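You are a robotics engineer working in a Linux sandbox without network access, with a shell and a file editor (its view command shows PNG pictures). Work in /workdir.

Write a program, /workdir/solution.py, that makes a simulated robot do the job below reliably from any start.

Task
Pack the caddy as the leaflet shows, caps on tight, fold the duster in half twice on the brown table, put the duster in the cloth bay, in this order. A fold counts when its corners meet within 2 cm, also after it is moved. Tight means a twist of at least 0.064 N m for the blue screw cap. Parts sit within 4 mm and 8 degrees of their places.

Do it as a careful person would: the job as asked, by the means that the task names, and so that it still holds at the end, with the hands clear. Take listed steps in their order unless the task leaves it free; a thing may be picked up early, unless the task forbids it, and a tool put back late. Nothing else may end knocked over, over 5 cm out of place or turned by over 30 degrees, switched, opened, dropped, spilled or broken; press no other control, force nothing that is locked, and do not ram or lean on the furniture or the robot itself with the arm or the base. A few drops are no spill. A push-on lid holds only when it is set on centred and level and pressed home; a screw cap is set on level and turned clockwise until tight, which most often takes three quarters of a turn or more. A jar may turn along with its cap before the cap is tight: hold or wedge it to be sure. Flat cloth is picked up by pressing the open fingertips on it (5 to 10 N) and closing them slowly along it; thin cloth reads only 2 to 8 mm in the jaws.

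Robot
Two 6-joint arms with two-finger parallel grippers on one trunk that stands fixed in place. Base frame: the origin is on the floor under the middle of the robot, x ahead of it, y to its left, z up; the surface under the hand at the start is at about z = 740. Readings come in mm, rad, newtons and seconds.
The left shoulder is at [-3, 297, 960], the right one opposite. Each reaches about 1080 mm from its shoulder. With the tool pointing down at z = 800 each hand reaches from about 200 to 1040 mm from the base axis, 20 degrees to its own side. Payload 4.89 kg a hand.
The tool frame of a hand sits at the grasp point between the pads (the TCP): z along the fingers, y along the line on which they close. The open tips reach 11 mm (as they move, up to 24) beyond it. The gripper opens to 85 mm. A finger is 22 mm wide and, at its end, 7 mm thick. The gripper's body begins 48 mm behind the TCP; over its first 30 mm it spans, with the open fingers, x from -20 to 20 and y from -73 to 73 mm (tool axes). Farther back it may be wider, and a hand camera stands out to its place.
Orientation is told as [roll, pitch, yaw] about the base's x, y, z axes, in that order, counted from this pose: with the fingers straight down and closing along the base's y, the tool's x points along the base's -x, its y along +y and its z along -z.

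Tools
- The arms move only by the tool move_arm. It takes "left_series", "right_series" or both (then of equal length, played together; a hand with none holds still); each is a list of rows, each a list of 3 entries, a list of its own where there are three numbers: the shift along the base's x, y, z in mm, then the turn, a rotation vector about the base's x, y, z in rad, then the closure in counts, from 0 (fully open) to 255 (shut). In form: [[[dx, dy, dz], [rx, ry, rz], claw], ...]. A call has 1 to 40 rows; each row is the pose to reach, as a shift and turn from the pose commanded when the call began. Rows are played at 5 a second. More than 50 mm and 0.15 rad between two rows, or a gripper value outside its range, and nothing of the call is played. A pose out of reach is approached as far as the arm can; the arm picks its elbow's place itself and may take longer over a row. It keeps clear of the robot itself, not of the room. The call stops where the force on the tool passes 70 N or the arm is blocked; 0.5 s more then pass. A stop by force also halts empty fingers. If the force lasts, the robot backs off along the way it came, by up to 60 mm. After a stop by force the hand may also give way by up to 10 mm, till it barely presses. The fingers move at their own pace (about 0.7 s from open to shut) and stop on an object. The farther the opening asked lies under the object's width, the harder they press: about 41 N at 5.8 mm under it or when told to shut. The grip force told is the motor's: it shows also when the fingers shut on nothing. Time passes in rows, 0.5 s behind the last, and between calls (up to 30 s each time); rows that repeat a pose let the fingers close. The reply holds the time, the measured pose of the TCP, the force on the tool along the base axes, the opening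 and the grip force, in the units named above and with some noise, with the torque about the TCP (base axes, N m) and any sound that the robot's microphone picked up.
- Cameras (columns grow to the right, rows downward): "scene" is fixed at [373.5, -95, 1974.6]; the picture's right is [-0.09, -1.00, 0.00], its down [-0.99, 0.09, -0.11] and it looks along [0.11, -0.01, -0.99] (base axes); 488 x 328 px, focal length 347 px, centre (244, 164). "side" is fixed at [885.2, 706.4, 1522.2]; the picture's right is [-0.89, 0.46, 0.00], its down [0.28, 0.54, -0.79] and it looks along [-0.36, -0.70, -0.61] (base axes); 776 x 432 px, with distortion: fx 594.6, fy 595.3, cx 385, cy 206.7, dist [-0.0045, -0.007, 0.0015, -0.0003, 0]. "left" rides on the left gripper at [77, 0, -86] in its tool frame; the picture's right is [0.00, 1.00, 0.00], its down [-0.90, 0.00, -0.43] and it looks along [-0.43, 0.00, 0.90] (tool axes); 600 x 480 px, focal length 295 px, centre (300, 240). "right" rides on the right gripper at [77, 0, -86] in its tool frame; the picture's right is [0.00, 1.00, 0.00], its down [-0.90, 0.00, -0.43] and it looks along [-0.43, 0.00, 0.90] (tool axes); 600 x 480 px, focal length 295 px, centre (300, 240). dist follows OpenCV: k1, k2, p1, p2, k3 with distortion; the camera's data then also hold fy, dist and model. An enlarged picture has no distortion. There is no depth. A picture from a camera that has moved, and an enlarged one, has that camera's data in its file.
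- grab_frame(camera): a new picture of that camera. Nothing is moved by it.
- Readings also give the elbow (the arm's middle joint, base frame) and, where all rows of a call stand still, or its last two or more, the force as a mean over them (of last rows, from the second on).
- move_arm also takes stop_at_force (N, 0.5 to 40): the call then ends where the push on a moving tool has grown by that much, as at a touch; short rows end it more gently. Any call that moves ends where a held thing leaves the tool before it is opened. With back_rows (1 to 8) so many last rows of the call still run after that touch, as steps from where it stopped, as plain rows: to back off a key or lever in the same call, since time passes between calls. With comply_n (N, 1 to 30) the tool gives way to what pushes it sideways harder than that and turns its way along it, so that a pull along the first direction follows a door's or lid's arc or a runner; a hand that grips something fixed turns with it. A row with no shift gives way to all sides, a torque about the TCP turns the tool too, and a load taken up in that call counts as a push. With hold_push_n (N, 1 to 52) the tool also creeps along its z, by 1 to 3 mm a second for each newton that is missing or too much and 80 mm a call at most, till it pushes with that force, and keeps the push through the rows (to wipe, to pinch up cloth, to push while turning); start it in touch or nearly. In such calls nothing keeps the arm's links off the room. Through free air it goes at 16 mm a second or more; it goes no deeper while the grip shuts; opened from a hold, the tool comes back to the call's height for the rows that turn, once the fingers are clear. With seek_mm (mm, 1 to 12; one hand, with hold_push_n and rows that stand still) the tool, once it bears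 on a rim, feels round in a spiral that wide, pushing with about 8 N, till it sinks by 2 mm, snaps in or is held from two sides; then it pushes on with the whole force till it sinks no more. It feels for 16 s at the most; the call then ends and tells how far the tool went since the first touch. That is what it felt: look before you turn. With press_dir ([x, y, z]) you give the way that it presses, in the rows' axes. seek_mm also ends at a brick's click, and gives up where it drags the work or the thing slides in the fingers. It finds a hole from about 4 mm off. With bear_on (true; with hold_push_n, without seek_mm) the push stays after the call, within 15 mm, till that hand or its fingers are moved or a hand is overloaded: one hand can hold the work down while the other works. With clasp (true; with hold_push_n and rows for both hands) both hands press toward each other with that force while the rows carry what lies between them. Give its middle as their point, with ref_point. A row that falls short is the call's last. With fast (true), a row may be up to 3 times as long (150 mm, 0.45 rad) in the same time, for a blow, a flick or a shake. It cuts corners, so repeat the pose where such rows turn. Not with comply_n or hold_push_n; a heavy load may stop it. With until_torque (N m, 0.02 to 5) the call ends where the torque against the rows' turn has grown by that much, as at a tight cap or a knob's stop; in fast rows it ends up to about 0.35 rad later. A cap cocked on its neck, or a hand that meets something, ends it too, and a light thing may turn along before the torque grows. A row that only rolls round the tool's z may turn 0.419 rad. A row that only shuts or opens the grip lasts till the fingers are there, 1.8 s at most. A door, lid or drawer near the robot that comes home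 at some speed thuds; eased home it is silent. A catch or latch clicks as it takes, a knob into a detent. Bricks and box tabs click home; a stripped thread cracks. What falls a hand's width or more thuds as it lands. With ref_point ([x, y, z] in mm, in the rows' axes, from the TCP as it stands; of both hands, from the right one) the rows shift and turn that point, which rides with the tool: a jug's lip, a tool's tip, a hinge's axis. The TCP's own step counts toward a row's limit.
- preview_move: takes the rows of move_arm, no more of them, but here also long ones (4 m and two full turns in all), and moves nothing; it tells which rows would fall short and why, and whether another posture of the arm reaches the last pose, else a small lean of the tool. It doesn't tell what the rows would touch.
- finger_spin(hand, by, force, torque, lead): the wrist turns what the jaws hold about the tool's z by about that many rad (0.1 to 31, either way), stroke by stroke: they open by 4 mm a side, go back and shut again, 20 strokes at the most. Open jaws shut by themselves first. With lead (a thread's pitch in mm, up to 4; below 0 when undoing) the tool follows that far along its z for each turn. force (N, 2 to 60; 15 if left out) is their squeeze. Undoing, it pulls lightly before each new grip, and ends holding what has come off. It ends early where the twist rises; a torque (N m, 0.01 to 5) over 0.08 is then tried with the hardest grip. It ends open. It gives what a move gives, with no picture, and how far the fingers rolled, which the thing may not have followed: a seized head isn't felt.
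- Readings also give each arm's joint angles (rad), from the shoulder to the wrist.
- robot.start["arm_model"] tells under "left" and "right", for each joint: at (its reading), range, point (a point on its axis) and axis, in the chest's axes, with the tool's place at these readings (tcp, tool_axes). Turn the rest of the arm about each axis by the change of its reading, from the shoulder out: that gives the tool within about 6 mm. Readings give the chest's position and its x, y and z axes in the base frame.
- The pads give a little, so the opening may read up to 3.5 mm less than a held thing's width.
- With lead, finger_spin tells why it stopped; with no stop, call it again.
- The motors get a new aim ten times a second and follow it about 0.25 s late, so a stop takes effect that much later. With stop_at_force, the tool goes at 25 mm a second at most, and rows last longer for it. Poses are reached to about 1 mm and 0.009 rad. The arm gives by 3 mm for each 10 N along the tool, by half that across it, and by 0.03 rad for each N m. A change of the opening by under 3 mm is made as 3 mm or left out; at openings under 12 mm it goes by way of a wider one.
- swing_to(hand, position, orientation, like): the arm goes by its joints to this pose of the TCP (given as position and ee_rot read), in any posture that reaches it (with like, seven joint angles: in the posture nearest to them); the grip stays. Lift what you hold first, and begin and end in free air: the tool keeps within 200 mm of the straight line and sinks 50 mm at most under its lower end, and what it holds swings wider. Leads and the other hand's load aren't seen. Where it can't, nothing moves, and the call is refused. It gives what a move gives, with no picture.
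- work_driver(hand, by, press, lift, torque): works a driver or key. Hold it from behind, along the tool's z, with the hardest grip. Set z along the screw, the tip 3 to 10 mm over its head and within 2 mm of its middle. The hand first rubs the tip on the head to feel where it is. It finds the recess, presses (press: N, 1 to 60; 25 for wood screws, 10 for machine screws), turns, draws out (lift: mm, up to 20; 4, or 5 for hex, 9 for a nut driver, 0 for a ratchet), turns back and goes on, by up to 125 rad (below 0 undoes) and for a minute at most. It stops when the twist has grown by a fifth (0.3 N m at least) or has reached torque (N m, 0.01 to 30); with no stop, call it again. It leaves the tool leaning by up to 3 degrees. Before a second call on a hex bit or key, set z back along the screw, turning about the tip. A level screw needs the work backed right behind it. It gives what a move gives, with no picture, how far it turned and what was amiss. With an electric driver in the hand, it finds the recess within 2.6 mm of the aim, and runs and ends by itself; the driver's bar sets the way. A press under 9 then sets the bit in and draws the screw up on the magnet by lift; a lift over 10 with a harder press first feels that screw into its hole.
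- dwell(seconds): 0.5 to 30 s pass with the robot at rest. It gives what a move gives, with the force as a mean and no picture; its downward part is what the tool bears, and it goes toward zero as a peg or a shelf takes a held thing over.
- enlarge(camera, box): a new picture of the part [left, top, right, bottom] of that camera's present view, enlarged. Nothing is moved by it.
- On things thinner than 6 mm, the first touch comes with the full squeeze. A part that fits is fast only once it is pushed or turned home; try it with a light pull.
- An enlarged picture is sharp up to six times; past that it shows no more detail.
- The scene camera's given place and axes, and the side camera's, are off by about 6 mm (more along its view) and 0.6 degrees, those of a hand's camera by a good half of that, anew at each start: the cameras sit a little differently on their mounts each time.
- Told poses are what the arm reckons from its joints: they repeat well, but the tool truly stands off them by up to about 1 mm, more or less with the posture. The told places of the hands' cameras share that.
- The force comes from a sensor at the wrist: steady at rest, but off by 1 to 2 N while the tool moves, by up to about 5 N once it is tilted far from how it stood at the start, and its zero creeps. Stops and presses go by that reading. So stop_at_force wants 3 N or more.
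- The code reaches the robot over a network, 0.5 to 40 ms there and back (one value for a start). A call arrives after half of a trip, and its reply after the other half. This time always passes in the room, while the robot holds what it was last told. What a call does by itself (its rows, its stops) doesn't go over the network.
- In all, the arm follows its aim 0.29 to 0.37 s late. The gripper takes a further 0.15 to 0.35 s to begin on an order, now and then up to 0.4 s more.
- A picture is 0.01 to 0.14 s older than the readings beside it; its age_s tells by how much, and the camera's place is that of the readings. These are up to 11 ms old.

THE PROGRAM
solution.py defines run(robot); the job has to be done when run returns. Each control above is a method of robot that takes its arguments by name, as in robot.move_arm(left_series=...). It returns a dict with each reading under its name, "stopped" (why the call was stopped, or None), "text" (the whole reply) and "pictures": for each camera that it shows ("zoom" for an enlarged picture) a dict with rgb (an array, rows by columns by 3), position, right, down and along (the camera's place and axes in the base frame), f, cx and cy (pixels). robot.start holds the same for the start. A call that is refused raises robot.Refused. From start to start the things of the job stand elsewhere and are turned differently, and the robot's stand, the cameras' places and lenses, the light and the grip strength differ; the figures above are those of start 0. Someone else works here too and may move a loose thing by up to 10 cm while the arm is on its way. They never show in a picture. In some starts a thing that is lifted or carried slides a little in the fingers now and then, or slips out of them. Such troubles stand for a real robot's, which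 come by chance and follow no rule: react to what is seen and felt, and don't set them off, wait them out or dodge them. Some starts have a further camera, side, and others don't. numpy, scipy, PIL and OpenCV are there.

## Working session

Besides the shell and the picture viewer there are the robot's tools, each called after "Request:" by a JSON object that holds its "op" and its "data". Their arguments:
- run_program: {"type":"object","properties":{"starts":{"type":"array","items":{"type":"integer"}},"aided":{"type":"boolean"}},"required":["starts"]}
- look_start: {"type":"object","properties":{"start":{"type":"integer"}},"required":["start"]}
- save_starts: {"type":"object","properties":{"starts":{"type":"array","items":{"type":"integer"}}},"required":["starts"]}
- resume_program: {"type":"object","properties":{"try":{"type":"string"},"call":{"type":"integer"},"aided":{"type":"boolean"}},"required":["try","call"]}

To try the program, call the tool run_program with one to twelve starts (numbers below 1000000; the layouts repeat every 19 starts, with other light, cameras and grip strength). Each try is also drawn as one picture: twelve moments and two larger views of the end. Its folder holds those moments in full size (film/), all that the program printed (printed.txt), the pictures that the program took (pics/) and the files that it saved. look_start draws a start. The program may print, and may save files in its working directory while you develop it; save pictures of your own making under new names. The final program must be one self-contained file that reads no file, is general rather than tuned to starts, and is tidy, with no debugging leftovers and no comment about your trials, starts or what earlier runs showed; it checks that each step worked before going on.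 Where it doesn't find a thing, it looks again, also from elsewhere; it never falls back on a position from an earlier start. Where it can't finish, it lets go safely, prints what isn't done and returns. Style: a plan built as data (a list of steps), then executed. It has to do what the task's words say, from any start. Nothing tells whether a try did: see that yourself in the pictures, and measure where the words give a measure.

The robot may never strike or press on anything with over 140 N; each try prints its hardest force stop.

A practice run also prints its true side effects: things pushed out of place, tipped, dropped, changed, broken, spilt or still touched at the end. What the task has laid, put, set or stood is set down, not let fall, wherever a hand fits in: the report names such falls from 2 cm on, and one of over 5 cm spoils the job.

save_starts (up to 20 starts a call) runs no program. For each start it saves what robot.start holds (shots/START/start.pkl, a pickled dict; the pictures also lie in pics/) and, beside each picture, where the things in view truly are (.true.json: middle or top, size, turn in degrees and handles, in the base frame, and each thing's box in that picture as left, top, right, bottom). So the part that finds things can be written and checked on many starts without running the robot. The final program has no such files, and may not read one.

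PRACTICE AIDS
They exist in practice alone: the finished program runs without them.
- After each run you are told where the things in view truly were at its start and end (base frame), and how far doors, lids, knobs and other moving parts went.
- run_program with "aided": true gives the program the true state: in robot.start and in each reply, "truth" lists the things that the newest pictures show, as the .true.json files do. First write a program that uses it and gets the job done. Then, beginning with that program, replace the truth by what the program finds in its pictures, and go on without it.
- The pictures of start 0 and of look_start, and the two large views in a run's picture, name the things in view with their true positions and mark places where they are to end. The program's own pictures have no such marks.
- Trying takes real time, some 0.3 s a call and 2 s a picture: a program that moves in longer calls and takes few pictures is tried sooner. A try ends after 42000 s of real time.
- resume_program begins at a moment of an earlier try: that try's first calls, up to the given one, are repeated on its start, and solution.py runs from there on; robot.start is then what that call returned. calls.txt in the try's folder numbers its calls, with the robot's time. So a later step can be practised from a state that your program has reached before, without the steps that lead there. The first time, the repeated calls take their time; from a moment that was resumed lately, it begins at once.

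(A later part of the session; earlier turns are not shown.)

```bash
cd /workdir && cat src/10_base.py src/20_shapes.py src/40_motion.py
```

```text
"""Pack the cleaning caddy as its leaflet shows, fold the duster twice and lay it in the cloth bay.

Lengths are in mm, forces in N, angles in rad unless a name says otherwise. The job is the list PLAN
at the end of this file; run() works through it, and every step checks its own result.
"""
import itertools
import math
from dataclasses import dataclass, field

import cv2
import numpy as np
from scipy.optimize import least_squares
from scipy.spatial.transform import Rotation

EX, EY, EZ = np.eye(3)
DOWN = np.diag([-1.0, 1.0, -1.0])  # tool axes with the fingers down, closing along y
TABLE_Z = 740.0                    # nominal height of the table; the survey measures it


class Failed(Exception):
    """A step did not work out."""


# ------------------------------------------------------------------------------------ geometry

def unit(v):
    v = np.asarray(v, float)
    return v / np.maximum(np.linalg.norm(v, axis=-1, keepdims=True), 1e-12)


def second(pair):
    return pair[1]


def norm(v):
    return float(np.linalg.norm(v))


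def turn(rotvec):
    return Rotation.from_rotvec(rotvec).as_matrix()


def rotvec(matrix):
    return Rotation.from_matrix(matrix).as_rotvec()


def swing(a, b):
    """The shortest rotation that takes direction a to direction b."""
    axis = np.cross(a, b)
    return turn(unit(axis) * math.atan2(norm(axis), np.dot(a, b)))


def degrees_between(a, b):
    return math.degrees(math.atan2(norm(np.cross(a, b)), np.dot(a, b)))


def tool_axes(yaw_deg, lean_deg=0.0):
    """Tool pointing down, leaned about its closing line, then turned about the vertical."""
    return turn(EZ * math.radians(yaw_deg)) @ turn(EY * math.radians(lean_deg)) @ DOWN


def frame_along(axis):
    """Axes with z along the given direction and a level y."""
    y = unit(np.cross(EZ, axis)) if abs(axis[2]) < 0.5 else swing(EZ, axis)[:, 1]
    return np.c_[np.cross(y, axis), y, axis]


def heading(angle_deg):
    return np.array([math.cos(math.radians(angle_deg)), math.sin(math.radians(angle_deg)), 0.0])


@dataclass
class Pose:
    p: np.ndarray
    R: np.ndarray = field(default_factory=lambda: np.eye(3))

    def __matmul__(self, other):
        return Pose(self.p + self.R @ other.p, self.R @ other.R)

    @property
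    def axis(self):
        return self.R[:, 2]

    def inverse(self):
        return Pose(-self.R.T @ self.p, self.R.T)

    def out(self, points):
        return np.asarray(points, float) @ self.R.T + self.p

    def into(self, points):
        return (np.asarray(points, float) - self.p) @ self.R

    def shifted(self, by):
        return Pose(self.p + by, self.R)

    def raised(self, by):
        return self.shifted(EZ * by)

    def turned(self, matrix, pivot):
        return Pose(pivot + matrix @ (self.p - pivot), matrix @ self.R)


def box_distance(points, low, high):
    """Signed distance of points from an axis-parallel box."""
    q = np.maximum(np.subtract(low, points), np.subtract(points, high))
    return np.linalg.norm(np.maximum(q, 0), axis=-1) + np.minimum(q.max(axis=-1), 0)


def circle(centre, radius, count):
    """Points and tangents of a level circle."""
    a = np.linspace(0, 2 * math.pi, count, endpoint=False)
    c, s, zero = np.cos(a), np.sin(a), np.zeros(count)
    return np.c_[c, s, zero] * radius + centre, np.c_[-s, c, zero]


def line(a, b, count):
    """Points and tangents of a straight edge, short of its ends."""
    a, b = np.array(a, float), np.array(b, float)
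    return a + (np.arange(count)[:, None] + 0.5) / count * (b - a), np.tile(unit(b - a), (count, 1))


def stack(curves):
    return np.vstack([c[0] for c in curves]), np.vstack([c[1] for c in curves])


# -------------------------------------------------------------------------------------- shapes

class Lathe:
    """A round part. Its outline lists (height, radius, colour of the band that begins there, sharp edge)."""

    def __init__(self, *outline):
        rows = [(0.0, 0.0, outline[0][2], False), *outline, (outline[-1][0], 0.0, None, False)]
        self.z, self.r = (np.array([row[i] for row in rows], float) for i in (0, 1))
        self.colours, self.sharp = [row[2] for row in rows[:-1]], [row[3] for row in rows]
        self.dz, self.dr = np.diff(self.z), np.diff(self.r)
        self.height, self.radius = self.z[-1], self.r.max()
        self.skin = self._skin()
        heights = np.linspace(0, self.height, int(self.height / 8) + 2)
        self.rings = np.vstack([circle(EZ * z, self.radius_at(np.clip(z, 0.1, self.height - 0.1)), 10)[0] for z in heights])

    def _skin(self):
        """Points spread over the coloured surface, with their normals, areas and colours."""
        points, normals, areas, colours = [], [], [], []
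        for i, colour in enumerate(self.colours):
            length = math.hypot(self.dz[i], self.dr[i])
            if colour is None or length < 2.5:
                continue
            rings = max(1, round(length / 11))
            for t in (np.arange(rings) + 0.5) / rings:
                radius = self.r[i] + t * self.dr[i]
                count = max(6, round(radius * 0.7))
                ring, _ = circle(np.zeros(3), 1.0, count)
                points.append(ring * max(radius - 3, radius / 2) + EZ * (self.z[i] + t * self.dz[i]))
                normals.append((ring * self.dz[i] - EZ * self.dr[i]) / length)
                areas += [radius * length / rings / count] * count
                colours += [colour] * count
        return np.vstack(points), np.vstack(normals), np.array(areas), np.array(colours)

    def radius_at(self, z):
        return np.interp(z, self.z + np.arange(len(self.z)) * 1e-6, self.r, left=-1.0, right=-1.0)

    def distance(self, points):
        """Signed distance of points (in the part's frame) from its surface."""
        rho, z = np.hypot(points[..., 0], points[..., 1]), points[..., 2]
        result = np.maximum(rho - self.radius, np.maximum(-z, z - self.height))
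        near = result < 60
        rho, z, nearest = rho[near], z[near], np.inf
        for z0, r0, dz, dr in zip(self.z, self.r, self.dz, self.dr):
            t = np.clip(((z - z0) * dz + (rho - r0) * dr) / (dz * dz + dr * dr), 0, 1)
            nearest = np.minimum(nearest, np.hypot(z - z0 - t * dz, rho - r0 - t * dr))
        result[near] = np.where(rho < self.radius_at(z), -nearest, nearest)
        return result

    def hides(self, points, eye, margin):
        """Which points lie behind the part (grown by margin) as seen from eye."""
        ray = eye - points
        closest = ((EZ * self.height / 2 - points) * unit(ray)).sum(axis=1)
        span = math.hypot(self.height / 2, self.radius) + 2
        start, end = np.maximum(closest - span, 1.0), np.maximum(closest + span, 1.0)
        steps = start[:, None] + (end - start)[:, None] * np.linspace(0, 1, 48) ** 1.3
        probe = points[:, None] + unit(ray)[:, None] * steps[..., None]
        radius = self.radius_at(probe[..., 2])
        return ((radius > 0) & (np.hypot(probe[..., 0], probe[..., 1]) < radius + margin)).any(axis=1)

    def contour(self, eye):
        """Points and tangents of the edges that show from eye."""
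        rho, azimuth = max(math.hypot(eye[0], eye[1]), 1e-6), math.atan2(eye[1], eye[0])
        curves = []
        for i in np.flatnonzero(self.dz > 2):
            cosine = (self.r[i] + self.dr[i] / self.dz[i] * (eye[2] - self.z[i])) / rho
            for sign in (-1, 1) if abs(cosine) < 1 else ():
                a = azimuth + sign * math.acos(cosine)
                ends = [(self.r[j] * math.cos(a), self.r[j] * math.sin(a), self.z[j]) for j in (i, i + 1)]
                curves.append(line(*ends, max(2, int(self.dz[i] / 2))))
        for i in range(1, len(self.z) - 1):
            points, tangents = circle(EZ * self.z[i], self.r[i], int(np.clip(self.r[i] * 3, 20, 64)))
            outward = points[:, :2] @ eye[:2] / self.r[i] - self.r[i]
            below, above = (self.dz[j] * outward - self.dr[j] * (eye[2] - self.z[i]) > 0 for j in (i - 1, i))
            keep = (below | above) if self.sharp[i] else (below ^ above)
            curves.append((points[keep], tangents[keep]))
        points, tangents = stack(curves)
        keep = ~self.hides(points, eye, -0.4)
        return points[keep], tangents[keep]


class Squeezed:
    """A round part that the jaws have pressed to a share of its width along its y."""

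    def __init__(self, shape, share):
        self.shape, self.scale = shape, np.array([1.0, share, 1.0])

    def contour(self, eye):
        points, tangents = self.shape.contour(eye / self.scale)
        return points * self.scale, tangents * self.scale


class Caddy:
    """The caddy in its own frame: origin on the table under its middle, y toward the cloth bay."""
    HALF_X, HALF_Y, DIVIDE_Y = 105.0, 180.0, -26.0
    BAY_Z, DECK_Z, RIM_Z, SOCKET_Z = 6.0, 24.0, 34.0, 52.0
    WALL = 4.0
    BAY = np.array([0.0, 77.0, BAY_Z])
    #         name: (x, y, radius, height of the mouth, height of the floor)
    SEATS = {
        "far right": (68.0, -140.0, 16.6, DECK_Z, 6.0),
        "middle right": (0.0, -140.0, 25.6, DECK_Z, 6.0),
        "middle left": (0.0, -68.0, 19.6, DECK_Z, 6.0),
        "near right": (-68.0, -140.0, 23.1, DECK_Z, 6.0),
        "near left": (-68.0, -68.0, 19.6, DECK_Z, 6.0),
        "right socket": (70.0, -92.0, 7.5, SOCKET_Z, 6.0),
        "left socket": (70.0, -48.0, 7.5, SOCKET_Z, 6.0),
    }
    SOCKET_RADIUS = 11.5
    BARE_DECK = np.array([-34.0, -46.0, DECK_Z])  # a spot between the pockets
    TOP = np.array([(x, y, 24.0) for x in np.linspace(-97, 97, 11) for y in np.linspace(-172, 172, 17)])

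    def contour(self, eye):
        x, y, d = self.HALF_X, self.HALF_Y, self.DIVIDE_Y
        curves = [circle(np.array([sx, sy, mouth]), r, int(2 * r + 12)) for sx, sy, r, mouth, _ in self.SEATS.values()]
        curves.append(line((-x, -y, self.DECK_Z), (x, -y, self.DECK_Z), 36))
        curves += [line((s, -y, self.DECK_Z), (s, d - 12, self.DECK_Z), 24) for s in (-x, x)]
        points, tangents = stack(curves)
        keep = ~self.hides(points + EZ, eye, 0.5) | (points[:, 2] > self.RIM_Z)
        return points[keep], tangents[keep]

    def hides(self, points, eye, margin):
        ray = unit(eye - points)
        probe = points[:, None] + ray[:, None] * np.arange(1.0, 70.0, 2.0)[:, None]
        return (self.distance(probe) < margin).any(axis=1)

    def floor(self, points):
        """Height of what lies under points: the table, the deck or the floor of the bay."""
        inside = (np.abs(points[..., 0]) < self.HALF_X) & (np.abs(points[..., 1]) < self.HALF_Y)
        return inside * np.where(points[..., 1] < self.DIVIDE_Y, self.DECK_Z, self.BAY_Z)

    def distance(self, points):
        x, y, d, t = self.HALF_X, self.HALF_Y, self.DIVIDE_Y, self.WALL
        boxes = [((-x, -y, 0), (x, d, self.DECK_Z)), ((-x, d, 0), (x, y, self.BAY_Z)),
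                 ((-x, d, 0), (x, d + t, self.RIM_Z)), ((-x, y - t, 0), (x, y, self.RIM_Z)),
                 ((-x, d, 0), (t - x, y, self.RIM_Z)), ((x - t, d, 0), (x, y, self.RIM_Z))]
        nearest = np.min([box_distance(points, *box) for box in boxes], axis=0)
        for sx, sy, _, mouth, _ in self.SEATS.values():
            if mouth > self.DECK_Z:
                side = np.hypot(points[..., 0] - sx, points[..., 1] - sy) - self.SOCKET_RADIUS
                nearest = np.minimum(nearest, np.maximum(side, points[..., 2] - mouth))
        return nearest


CADDY = Caddy()


@dataclass
class Part:
    """A loose part: its shape, how it is gripped, and where it is now (pose of its foot, if known)."""
    shape: Lathe
    grip_at: float        # height on the part at which the pads bear
    toe: float            # the fingers stay this far above its foot
    squeeze: float        # the jaws are told to close this far under its width
    give: float = 2.0     # the opening may read this far under its width
    stands: bool = True   # how it waits on the table: standing or lying
    pose: Pose = None
    packed: bool = False  # it stands in the caddy, or sits on something that does

    @property
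    def width(self):
        return 2 * float(self.shape.radius_at(self.grip_at))


def make_parts():
    """The parts in the order in which they are searched for: tall ones first, as they hide others."""
    def brush(handle, bristles, spread):
        return Lathe((0, 5.8, handle, 0), (1.7, 7, handle, 0), (92, 7, "grey", 1), (114, 7, bristles, 1),
                     (140, spread, None, 0))

    can = Lathe((0, 20.5, "red", 0), (2.5, 22.5, "red", 0), (82, 22.5, None, 1), (84, 21.5, "grey", 0),
                (84, 19.6, "grey", 0), (88, 19.2, "grey", 1), (94, 12.8, "grey", 0), (98, 5, None, 0), (106, 5, "grey", 1))
    blower = Lathe((0, 18.3, "orange", 0), (1, 19, "orange", 0), (20, 19, "orange", 0), (33, 24.8, "orange", 0),
                   (45.5, 27, "orange", 0), (58, 25, "orange", 0), (70, 17, "orange", 0), (78.5, 6.5, None, 0),
                   (78.5, 4.5, None, 1), (112, 1.8, None, 0))
    tube = Lathe((0, 15.3, "green", 0), (0.7, 16, "green", 0), (66, 16, None, 1), (66, 13.8, "green", 0),
                 (74, 13.8, None, 1), (74, 12, None, 0), (77, 12, "grey", 0))
    jar = Lathe((0, 23.7, "amber", 0), (1.3, 25, "amber", 0), (36.5, 25.1, None, 1), (48, 25, "slate", 1))
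    bottle = Lathe((0, 18, "pale", 0), (1, 19, "pale", 0), (60, 19, "grey", 1), (64, 18.7, "grey", 0), (71, 14.7, "grey", 0),
                   (75.5, 7.3, "grey", 0), (82, 7.3, "grey", 0), (85, 3, None, 0), (89.5, 3, None, 0))
    return {
        "spray can": Part(can, 64, 30, 8),
        "dust blower": Part(blower, 46, 26, 12, give=13),
        "swab tube": Part(tube, 48, 26, 8),
        "polish jar": Part(jar, 37, 22, 8),
        "dropper bottle": Part(bottle, 46, 26, 8, give=5),
        "red cap": Part(Lathe((0, 22, "red", 0), (28.5, 22, "red", 0), (31, 21, "red", 1)), 18, 4, 8, give=6),
        "green cap": Part(Lathe((0, 17, "green", 0), (14, 17, "green", 0), (16, 16.2, "green", 1)), 10, 2.5, 8),
        "blue brush": Part(brush("blue", None, 10.5), 68, 52, 8, stands=False),
        "black brush": Part(brush("black", "black", 7.7), 68, 52, 8, stands=False),
        "blue cap": Part(Lathe((0, 12.2, "blue", 0), (17.5, 12.3, "blue", 0), (21, 11, "blue", 1)), 12, 3, 8),
    }


# -------------------------------------------------------------------------------------- motion

UPPER_ARM, FOREARM, WRIST_SIDE, WRIST_LINK, TOOL_LENGTH = 425.0, 392.0, 134.0, 100.0, 242.0
ROLL_LIMIT = 2.85
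COLUMN_ROOM, BEAM_ROOM = 156.0, 135.0  # the wrist keeps this far from its arm's base and from the beam that bears it
BEAM = ((-60.0, -600.0, 600.0), (120.0, 600.0, 797.0))
FINEST_SCALE = 4.0  # pixels to the mm in an enlarged picture
CAMERA_ON_HAND = Pose(np.array([77.0, 0.0, -86.0]), np.array([[0, -0.903, -0.43], [1, 0, 0], [0, -0.43, 0.903]]))


def finger_points(opening):
    """Points on the corners and outer faces of the two fingers, in the tool frame."""
    h, t = opening / 2, finger_reach(opening)
    half = [(x, h + thickness, t - back) for x in (-11, 0, 11)
            for back, thickness in ((0, 0), (0, 7), (6, 12), (15, 13.5), (25, 13.5), (36, 13.5))]
    return np.array(half + [(x, -y, z) for x, y, z in half], float)


def gripper_balls(opening):
    """Balls (x, y, z, radius) that cover the hand behind its fingers, in the tool frame."""
    h, t = opening / 2, finger_reach(opening)
    knuckle, driver = np.array([h + 17, t - 48]), np.array([52 + 0.13 * opening, -78])
    links = [(*(knuckle + s * (driver - knuckle)), 9.5) for s in (0, 0.33, 0.66, 1)]
    links += [(h + 7, t - 46, 9.0), (h / 2 + 10, t / 2 - 58, 9.0)]
    balls = [(x, side * y, z, r) for y, z, r in links for x in (-10, 10) for side in (-1, 1)]
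    balls += [(x, y, -60, 12) for x in (-9, 9) for y in (-14, 0, 14)] + [(0, y, -90, 30) for y in (-12, 12)]
    balls += [(0, 0, z, 40) for z in range(-125, -280, -30)]
    balls += [(80, 0, -99, 18), (55, 0, -110, 9), (-42, 0, -92, 18), (-42, 0, -106, 18)]
    return np.array(balls, float)


def smooth(t):
    return t * t * (3 - 2 * t)


class Hand:
    """One arm with its gripper and camera."""

    def __init__(self, robot, name):
        self.robot, self.name = robot, name
        self.inward = 1.0 if name == "right" else -1.0
        self.base = np.add(robot.start["arm_model"][name]["point"][0], robot.start["chest position"])
        self.mount = np.zeros(6)
        self.read(robot.start)
        self.claw = self.counts(self.opening)

    def read(self, reply):
        def get(key):
            return reply[f"{self.name}_{key}"]
        self.pose = Pose(np.array(get("position"), float), Rotation.from_euler("xyz", get("ee_rot")).as_matrix() @ DOWN)
        self.force, self.torque = np.array(get("force"), float), np.array(get("wrist_torque"), float)
        self.opening, self.reply = float(get("opening")), reply
        return reply

    @staticmethod
    def counts(opening):
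        return int(np.clip(round(np.interp(opening, (0, 4.3, 25.2, 85.2), (255, 240, 180, 0))), 0, 255))

    def posture(self, p, R):
        """For tool poses: balls that cover the arm, the wrist's roll, and whether the pose is in easy reach."""
        z = R[..., :, 2]
        wrist = p - TOOL_LENGTH * z
        d = wrist - self.base
        across = np.maximum(np.hypot(d[..., 0], d[..., 1]), WRIST_SIDE + 1)
        pan = np.arctan2(d[..., 1], d[..., 0]) - self.inward * np.arcsin(WRIST_SIDE / across)
        ahead = np.stack([np.cos(pan), np.sin(pan), 0 * pan], axis=-1)
        left = np.cross(EZ, ahead)
        link = unit(np.cross(z, left))
        corner = wrist - WRIST_LINK * link
        forearm_end = corner - (WRIST_SIDE - 7) * self.inward * left
        r, h = ((forearm_end - self.base) * ahead).sum(axis=-1), forearm_end[..., 2] - self.base[2]
        span = np.maximum(np.hypot(r, h), 1.0)
        bend = np.arccos(np.clip((UPPER_ARM ** 2 + span ** 2 - FOREARM ** 2) / (2 * UPPER_ARM * span), -1, 1))
        rise = (np.arctan2(h, r) + bend)[..., None]
        elbow = self.base + UPPER_ARM * (np.cos(rise) * ahead + np.sin(rise) * EZ)
        outer = forearm_end - 22 * self.inward * left
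        centres = [a + s * (b - a) for a, b in ((wrist, corner), (corner, outer), (forearm_end, elbow))
                   for s in (0.25, 0.5, 0.75, 1.0)]
        x = R[..., :, 0]
        roll = np.arctan2((np.cross(x, link) * z).sum(axis=-1), -(x * link).sum(axis=-1))
        easy = (span < UPPER_ARM + FOREARM - 12) & (span > 138) & (r > 90) & (np.abs((z * left).sum(axis=-1)) < 0.9)
        close = np.stack(centres[:8] + [p - back * z for back in (120, 180, TOOL_LENGTH)], axis=-2)
        easy &= box_distance(close, self.base - 160 * EZ, self.base + 10 * EZ).min(axis=-1) > COLUMN_ROOM
        easy &= box_distance(close, *BEAM).min(axis=-1) > BEAM_ROOM
        return np.stack(centres, axis=-2), roll, easy & (np.abs(roll) < ROLL_LIMIT)

    def path(self, start, goal, step=35.0, turn_step=0.11):
        """Poses from start to goal: a straight line, turning the way round that the wrist allows."""
        q = Rotation.from_matrix(goal.R @ start.R.T).as_quat()
        spin = (2 * math.atan2(q[2], q[3]) + math.pi) % (2 * math.pi) - math.pi
        lean = rotvec(turn(-spin * EZ) @ goal.R @ start.R.T)
        for total in (spin, spin - math.copysign(2 * math.pi, spin)):
            count = max(norm(goal.p - start.p) / step, math.hypot(total, norm(lean)) / turn_step)
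            count = max(1, math.ceil(1.5 * count))
            poses = [Pose(start.p + s * (goal.p - start.p), turn(s * total * EZ) @ turn(s * lean) @ start.R)
                     for s in smooth(np.arange(1, count + 1) / count)]
            roll = self.posture(np.array([start.p] + [x.p for x in poses]), np.array([start.R] + [x.R for x in poses]))[1]
            if np.abs(np.diff(roll)).max() < math.pi:
                break
        return poses

    def rows(self, poses):
        return [[(x.p - self.pose.p).tolist(), rotvec(x.R @ self.pose.R.T).tolist(), self.claw] for x in poses]

    def play(self, rows, **options):
        return self.read(self.robot.move_arm(**{self.name + "_series": rows}, **options))

    def follow(self, poses, **options):
        """Pass through the poses, in as few calls as possible. Gives the reason of a stop, or None."""
        while poses:
            count = 0
            while count < min(len(poses), 40) and norm(rotvec(poses[count].R @ self.pose.R.T)) < 2.9:
                count += 1
            first = self.path(self.pose, poses[0], 45.0, 0.14)[:-1] if self.far_from(poses[0]) else []
            batch = (first + poses[:count])[:40]
            poses = poses[max(len(batch) - len(first), 0):]
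            stopped = self.play(self.rows(batch), **options)["stopped"]
            if stopped:
                return stopped
        return None

    def far_from(self, pose):
        return norm(pose.p - self.pose.p) > 48 or norm(rotvec(pose.R @ self.pose.R.T)) > 0.145

    def go(self, *goals, opening=None, rest=0, step=35.0, **options):
        """Move through the goals and stay there for some rows. Gives the reason of a stop, or None."""
        if opening is not None:
            self.claw = self.counts(opening)
        poses = []
        for start, goal in zip((self.pose,) + goals, goals):
            poses += self.path(start, goal, step)
        stopped = self.follow(poses + [goals[-1]] * rest, **options)
        if not stopped and (norm(goals[-1].p - self.pose.p) > 12 or self.far_from(goals[-1])):
            return "the pose was out of reach"
        return stopped

    def creep(self, shift, step, force):
        """Move straight by shift at an even pace until a touch. Tells whether there was one."""
        count = max(1, math.ceil(norm(shift) / step))
        return bool(self.follow([self.pose.shifted(shift * i / count) for i in range(1, count + 1)], stop_at_force=force))

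    def stay(self, rows, **options):
        return self.play([[[0, 0, 0], [0, 0, 0], self.claw]] * rows, **options)

    def push(self, force, rows=5, **options):
        """Press straight down with a force. Gives the reply."""
        return self.stay(rows, hold_push_n=force, press_dir=[0, 0, -1], **options)

    def ease(self):
        """Take off a push, so that the tool stays where it is when the jaws open."""
        if self.force[2] > 3:
            self.push(1, 4)

    def set_opening(self, opening, rows=4):
        self.claw = self.counts(opening)
        self.stay(rows)

    def look(self):
        picture = self.robot.grab_frame(camera=self.name)["pictures"][self.name]
        return View(picture, self.mount, self.pose, self.opening)

    def look_at(self, points, margin):
        """An enlarged picture of these points with a margin (mm) round them."""
        local = (self.pose @ CAMERA_ON_HAND).into(points)
        lens = self.robot.start["pictures"][self.name]
        height, width = lens["rgb"].shape[:2]
        depth = np.maximum(local[:, 2:], 20.0)
        pixels = (lens["cx"], lens["cy"]) + lens["f"] * local[:, :2] / depth
        low, high = (pixels - lens["f"] * margin / depth).min(axis=0), (pixels + lens["f"] * margin / depth).max(axis=0)
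        least = max(1 / 6, lens["f"] / depth.mean() / FINEST_SCALE)
        half = np.array([width, height]) / 2 * min(max(((high - low) / (width, height)).max(), least), 1)
        middle = np.clip((low + high) / 2, half, (width, height) - half)
        box = [int(round(v)) for v in (*(middle - half), *(middle + half))]
        return View(self.robot.enlarge(camera=self.name, box=box)["pictures"]["zoom"], self.mount, self.pose, self.opening)
```

```bash
cd /workdir && cat src/50_station.py
```

```text
# ------------------------------------------------------------------------- what is where, and room

WALL_GAP = 8.0          # between the table's right edge and the wall
LEAFLET_SLOPE = 0.35    # the leaflet stands behind the caddy and leans back by this much
LEAFLET_HEIGHT = 270.0
REST_HEIGHT = 19.0      # axis of a brush on the brush rest
REST_MIDDLE = 55.0      # from a brush's end to the middle between the rest's two cradles
ARM_RADIUS = 50.0
SURE, LIKELY = 0.5, 0.3 # scores of a part that is found
ROOMY = 10.0            # clearance beyond this is worth nothing more
#                    point looked at (caddy frame), distance, yaw, lean
CALIBRATION_VIEWS = [((0, -60, 24), 290, 0, 0), ((0, -60, 24), 240, -150, 10), ((0, -100, 24), 230, -90, -25),
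                     ((0, -60, 24), 220, 0, -20), ((0, -100, 24), 230, 90, 30), ((-60, 100, 24), 350, 0, 0)]
SURVEY_VIEWS = [((-150, -70, 0), 380, 0, 5), ((-150, 190, 0), 380, 0, 5), ((-150, -60, 0), 360, -90, -10),
                ((-40, -60, 0), 400, 0, 10), ((-100, 330, 0), 420, 0, 0), ((-200, 60, 0), 330, 60, 15)]
CADDY_VIEWS = [((0, -20, 24), 400, 0, 10), ((0, 40, 24), 400, 60, 15)]


class Station:
    """Both hands, and what is known of the table and the things on it."""

    def __init__(self, robot):
        self.robot = robot
        self.left, self.right = Hand(robot, "left"), Hand(robot, "right")
        self.parts = make_parts()
        self.caddy = None
        self.table = None               # a frame on the table, where the caddy first stood
        self.wall = -CADDY.HALF_Y - 60  # the wall's y in that frame, until it is measured
        self.front, self.far_end = -CADDY.HALF_X - 230, 600.0  # the table's front and left edges, likewise
        self.back = CADDY.HALF_X + 4    # the leaflet's foot is at least this far back

    @property
    def table_z(self):
        return self.table.p[2]

    def things(self, but=()):
        return [(p.shape, p.pose) for name, p in self.parts.items() if p.pose is not None and name not in but]

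    def screens(self, pose, *but):
        """The things that may hide something at a pose."""
        return [(s, p) for s, p in self.things(but) + [(CADDY, self.caddy)] if norm((p.p - pose.p)[:2]) < 260]

    def on_table(self, points, margin):
        u, v, _ = np.moveaxis(self.table.into(points), -1, 0)
        return (u > self.front + margin) & (v > self.wall + WALL_GAP + margin) & (v < self.far_end - margin)

    def room_distance(self, points):
        """Distance of points from the wall and from the space that the leaflet may take."""
        u, v, h = np.moveaxis(self.table.into(points), -1, 0)
        face = (self.back + LEAFLET_SLOPE * np.minimum(h, LEAFLET_HEIGHT) - u) * 0.94
        return np.minimum(v - self.wall, np.maximum(face, np.maximum(h - LEAFLET_HEIGHT, v - 350)))

    def distance(self, points, but=()):
        nearest = np.minimum(self.room_distance(points), CADDY.distance(self.caddy.into(points)))
        for shape, pose in self.things(but):
            nearest = np.minimum(nearest, shape.distance(pose.into(points)))
        return nearest

    def clearance(self, hand, poses, opening, but=(), load=None):
        """Free room round the hand, its arm and its load (points in the tool frame) at each pose."""
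        p, R = np.array([x.p for x in poses]), np.array([x.R for x in poses])

        def placed(points):
            return p[:, None] + np.einsum("nij,kj->nki", R, points)

        fingers = finger_points(opening) if load is None else np.vstack([finger_points(opening), load])
        balls = gripper_balls(opening)
        centres = placed(balls[:, :3])
        body = np.minimum(self.distance(centres, but), centres[..., 2] - self.table_z) - balls[:, 3]
        arm, _, easy = hand.posture(p, R)
        arm = np.minimum(self.distance(arm, but), arm[..., 2] - self.table_z - 80) - ARM_RADIUS
        tips = self.distance(placed(fingers), but) + 2
        return np.where(easy, np.minimum(np.minimum(tips.min(axis=1), body.min(axis=1)), arm.min(axis=1)), -99.0)

    def route(self, hand, goal, opening, but=(), load=None, least_rise=0.0):
        """Corners of a way to goal: up, across at the least height that is free, and down."""
        start, away = hand.pose, self.table.R[:, 1]
        ends = min(self.clearance(hand, [start, goal], opening, but, load).min(), 14.0)
        low, high = sorted((start.p[2], goal.p[2]))
        levels = [(high + least_rise + rise, rise) for rise in (0, 25, 50, 80, 120, 160)]
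        levels += [(z, 400 + high - z) for z in np.arange(high - 50, max(low + least_rise, self.table_z + 170), -50)]
        best, best_room = None, -np.inf
        for (z, _), aside in sorted(itertools.product(levels, (0, 50, 110, 180)), key=lambda way: way[0][1] + way[1]):
            up, over = (x.raised(z - x.p[2]) for x in (start, goal))
            corners = [up, up.shifted(away * aside), over.shifted(away * aside), over, goal]
            across = [x for a, b in zip(corners[:3], corners[1:4]) for x in hand.path(a, b, 20.0)]
            room = self.clearance(hand, across, opening, but, load)
            from_end = np.min([[norm(x.p - e.p) + 150 * norm(rotvec(x.R @ e.R.T)) for x in across] for e in (up, over)], axis=0)
            room = (room - np.minimum(14.0, ends - 1 + from_end / 10)).min()
            if room > best_room:
                best, best_room = corners, room
            if room >= 0:
                break
        if best_room < -9:
            raise Failed("no free way for the hand")
        return [b for a, b in zip([start] + best, best) if norm(a.p - b.p) + 100 * norm(a.R - b.R) > 0.5] or [goal]

    def travel(self, goal, opening=None, hand=None, rest=2):
        """Take an empty hand to a pose."""
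        hand = hand or self.right
        stopped = hand.go(*self.route(hand, goal, max(hand.opening, opening or 0)), opening=opening, rest=rest, step=45)
        if stopped:
            raise Failed(f"the {hand.name} hand did not get there: {stopped}")

    def viewpoint(self, target, distance, yaw, lean):
        """A pose of the right hand, clear of the room, whose camera has the target above the fingers."""
        R = self.table.R @ tool_axes(yaw, lean)
        eye = target - distance * R @ CAMERA_ON_HAND.R @ unit([0, -0.17, 1])
        pose = Pose(eye - R @ CAMERA_ON_HAND.p, R)
        pose = pose.raised(max(0.0, self.table_z + 175 - pose.p[2]))
        shifts = sorted(itertools.product((0, -40, -80, -130, 50), range(0, 150, 20), (0, 30, 60)), key=norm)
        poses = [pose.shifted(self.table.R @ s) for s in shifts]
        room = self.clearance(self.right, poses, 85.0)
        return poses[int(np.argmax(np.minimum(room, 15)))]

    def look_from(self, target, distance, yaw, lean):
        self.travel(self.viewpoint(self.table.out(target), distance, yaw, lean), opening=85)
        return self.right.look()

    # ---- the caddy and the table

    def spot_caddy(self, pictures):
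        """The caddy's rough pose from the first picture that shows all of it."""
        for picture in pictures:
            view = View(picture)
            count, labels, stats, _ = cv2.connectedComponentsWithStats(view.mask("teal").astype(np.uint8))
            for label in 1 + np.argsort(-stats[1:, cv2.CC_STAT_AREA])[:3]:
                mask = cv2.morphologyEx((labels == label).astype(np.uint8), cv2.MORPH_OPEN, np.ones((3, 3), np.uint8))
                pixels = np.argwhere(mask)[:, ::-1] + 0.5
                if len(pixels) < 200:
                    continue
                middle, size, angle = cv2.minAreaRect(view.on_level(pixels, TABLE_Z + 20)[:, :2].astype(np.float32))
                if abs(max(size) - 2 * CADDY.HALF_Y - 8) < 30 and abs(min(size) - 2 * CADDY.HALF_X - 8) < 35:
                    yaw = (angle + (90 if size[0] > size[1] else 0) + 90) % 180 - 90
                    return Pose(np.array([*middle, TABLE_Z]), turn(EZ * math.radians(yaw)))
        return None

    def park_left(self):
        hand = self.left
        high = max(hand.pose.p[2], TABLE_Z + 330)
        hand.go(hand.pose.raised(high - hand.pose.p[2]), Pose(np.array([420.0, 380.0, high]), DOWN), opening=85, step=45)

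    def find_caddy(self):
        pictures = self.robot.start["pictures"]
        self.caddy = self.spot_caddy([pictures[c] for c in ("scene", "right", "side", "left") if c in pictures])
        self.park_left()
        for x, y in ((400, -380), (520, -300), (420, -150)):
            if self.caddy is None:
                self.right.go(Pose(np.array([x, y, TABLE_Z + 380]), DOWN), rest=2)
                self.caddy = self.spot_caddy([self.robot.grab_frame(camera=c)["pictures"][c] for c in ("right", "scene")])
        if self.caddy is None:
            raise Failed("the caddy was not found")
        self.table = self.caddy

    def calibrate_camera(self):
        """Measure the caddy's pose and the right camera's true mount, from several sides and one touch."""
        hand, sightings, span = self.right, [], 28
        deck = [(x, y, CADDY.DECK_Z) for x in (-CADDY.HALF_X, CADDY.HALF_X) for y in (-CADDY.HALF_Y, CADDY.DIVIDE_Y)]
        for target, *where in CALIBRATION_VIEWS:
            self.travel(self.viewpoint(self.caddy.out(target), *where), opening=85, rest=4)
            view = hand.look_at(self.caddy.out(deck), span)
            middle = self.caddy.out(np.mean(deck, axis=0))
            pose, _ = fit([view], CADDY, self.caddy, [slide(EX, span), slide(EY, span), tip(EZ, span / 7)], pivot=middle)
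            pose, quality = fit([view], CADDY, pose, [slide(EX, 3), slide(EY, 3), slide(EZ, 6), tip(EZ, 0, 2),
                                                     tip(EX, 0, 1), tip(EY, 0, 1)], pivot=middle)
            if quality > 0.45:
                sightings.append((view, *edge_matches(view, CADDY, pose)))
                hand.mount, self.caddy, _ = calibrate(sightings, self.caddy)
                self.table, span = self.caddy, 14
        if len(sightings) < 3:
            raise Failed("the caddy could not be measured")
        spot = self.caddy @ Pose(CADDY.BARE_DECK + EZ * (finger_reach(0) + 7), DOWN)
        self.travel(spot.raised(40), opening=0, rest=0)
        hand.go(spot, step=20)
        touched = hand.creep(-14 * EZ, 1.0, 3.5)
        deck_z = hand.pose.p[2] - finger_reach(0) if touched else None
        hand.go(spot.raised(60))
        hand.mount, self.caddy, misfit = calibrate(sightings, self.caddy, deck_z)
        self.table = self.caddy
        if misfit > 1.0:
            raise Failed("the views of the caddy disagree")

    def follow_caddy(self, pose):
        """Take a new pose of the caddy, and of what stands in it."""
        for part in self.parts.values():
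            if part.packed:
                part.pose = pose @ self.caddy.inverse() @ part.pose
        self.caddy = pose

    def caddy_in_place(self, view, others):
        """Whether the caddy's floor shows in a picture where it should."""
        points = self.caddy.out(CADDY.TOP)
        seen = view.sees(points, others)
        return seen.sum() < 10 or view.shows("teal", points[seen]).mean() > 0.8

    def find_caddy_again(self):
        """Measure the caddy anew from above, after it has been moved."""
        for where in CADDY_VIEWS:
            self.travel(self.viewpoint(self.table.out(where[0]), *where[1:]))
            view, best = self.right.look(), (self.caddy, 0.0)
            shifts = np.array([(x, y, 0.0) for x in range(-130, 131, 6) for y in range(-130, 131, 6)])
            for angle in (0, -8, 8, -16, 16):
                start = Pose(self.caddy.p, turn(EZ * math.radians(angle)) @ self.caddy.R)
                cover = view.shows("teal", start.out(CADDY.TOP) + shifts[:, None]).mean(axis=1)
                freedoms = [slide(EX, 14), slide(EY, 14), tip(EZ, 5)]
                best = max(best, fit([view], CADDY, start.shifted(shifts[np.argmax(cover)]), freedoms), key=second)
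            if best[1] > 0.45:
                return self.follow_caddy(best[0])
        raise Failed("the caddy was not found")

    def measure_table(self, views):
        """Find the table's front edge and its right edge, behind which the wall stands."""
        def edge(us, vs, axis, values):
            points = self.table.out(np.stack(np.broadcast_arrays(us[:, None], vs, 0.0), axis=-1))
            seen = [view.sees(points) for view in views]
            brown = sum((s & view.shows("brown", points)).sum(axis=axis) for s, view in zip(seen, views))
            on_table = np.flatnonzero(brown > 0.25 * sum(s.sum(axis=axis) for s in seen) + 2)
            return values[on_table[-1]] if len(on_table) else values[0]

        us, vs = np.arange(-CADDY.HALF_X - 30, -420, -1.0), np.arange(-CADDY.HALF_Y - 30, -380, -1.0)
        self.front = edge(us, np.arange(-200.0, 300, 10), 1, us)
        self.far_end = edge(np.arange(self.front + 20, 0, 8), np.arange(300.0, 800, 2), 0, np.arange(300.0, 800, 2))
        self.wall = edge(np.arange(self.front + 20, 100, 8), vs, 0, vs) - WALL_GAP

    # ---- the parts

    def postures(self, part, standing):
        """The ways a part can rest: (axes, offset of its foot from the spot on the floor under its middle)."""
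        if standing:
            return [(np.eye(3), np.zeros(3))]
        shape = part.shape
        heights = [shape.radius] if part.stands else [REST_HEIGHT, part.width / 2 + 1]
        return [(frame_along(heading(a)), EZ * h - heading(a) * shape.height / 2) for a in range(0, 360, 10) for h in heights]

    def refine(self, name, views, pose, span):
        """Fit a resting part near a pose. Gives the pose and a score from its edges and colours."""
        shape, others = self.parts[name].shape, self.screens(pose, name)
        freedoms = [slide(EX, span), slide(EY, span)] + ([] if pose.axis[2] > 0.7 else [tip(EZ, min(span, 6))])
        pose, quality = fit(views, shape, pose, freedoms, others, pivot=pose.out(EZ * shape.height / 2))
        colour, shown = colour_match(views, shape, pose.p[None], pose.R, others)
        return pose, float(quality * colour[0] * min(1.0, shown[0] / 0.5))

    def search(self, name, views, standing):
        """Look for a part all over the table. Gives the likeliest pose, or None, and its score."""
        part = self.parts[name]
        shape, others = part.shape, self.things([name])
        for view in views if "slate" in shape.colours else ():  # wall, floor and gripper are as dark as the part
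            points = view.on_level(view.pixels(), self.table_z)
            view.mask("slate")[~(self.on_table(points, 5) & view.sees(points))] = False
        spots = np.stack(np.broadcast_arrays(np.arange(self.front + 8, CADDY.HALF_X + 10, 4)[:, None],
                                             np.arange(self.wall + 22, self.far_end, 4), 0.0), axis=-1).reshape(-1, 3)
        spots = self.table.out(spots)
        spots[:, 2] += CADDY.floor(self.caddy.into(spots))
        postures = self.postures(part, standing)
        middles = spots + postures[0][1] + postures[0][0][:, 2] * shape.height / 2
        girth = 0.6 * float(shape.radius_at(shape.height / 2))
        likely = np.any([view.sees(middles) & view.shows(c, middles) for view in views for c in set(shape.skin[3])], axis=0)
        for other, pose in others:
            likely &= other.distance(pose.into(middles)) > girth
        spots = spots[likely]
        if not len(spots):
            return None, 0.0
        scores = np.array([colour_match(views, shape, spots + offset, R)[0] for R, offset in postures])
        core = np.linspace(girth, shape.height - girth, 7)[:, None] * EZ
        for row, (R, offset) in zip(scores, postures):
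            row *= CADDY.distance(self.caddy.into((spots + offset)[:, None] + core @ R.T)).min(axis=1) > girth - 0.5
        heights = np.array([offset[2] for _, offset in postures])
        best = None, 0.0
        for _ in range(12):
            i, j = np.unravel_index(np.argmax(scores), scores.shape)
            if scores[i, j] < max(0.4, best[1]):
                break
            scores[np.ix_(heights == heights[i], np.linalg.norm(spots - spots[j], axis=1) < 14)] = 0
            best = max(best, self.refine(name, views, Pose(spots[j] + postures[i][1], postures[i][0]), 7), key=second)
        return best

    def survey(self):
        """Find the caddy, the wall and all the parts."""
        self.find_caddy()
        self.calibrate_camera()
        views = [self.look_from(*where) for where in SURVEY_VIEWS[:3]]
        self.measure_table(views)
        for name, part in self.parts.items():
            pose, score = self.search(name, views, part.stands)
            part.pose = pose if score > SURE else None
        for name, part in self.parts.items():
            if part.pose is None:
                self.find_again(name)

    def find_again(self, name):
        """Look for a part from one place after another, also for one that has fallen over."""
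        part, views, best = self.parts[name], [], (None, 0.0)
        part.pose = None
        for where in SURVEY_VIEWS:
            views = views[-2:] + [self.look_from(*where)]
            if len(views) > 1:
                best = max(best, *(self.search(name, views, standing) for standing in {part.stands, False}), key=second)
            if best[1] > SURE:
                break
        if best[1] < LIKELY:
            raise Failed(f"the {name} was not found")
        part.pose = best[0]

    def gone(self, view):
        """The loose parts that should show in a picture where they were, and don't."""
        names = []
        for name, part in self.parts.items():
            if part.pose is not None and not part.packed:
                colour, shown = colour_match([view], part.shape, part.pose.p[None], part.pose.R, self.things([name]), spill=0)
                if shown[0] > 0.6 and colour[0] < 0.35:
                    names.append(name)
        return names
```

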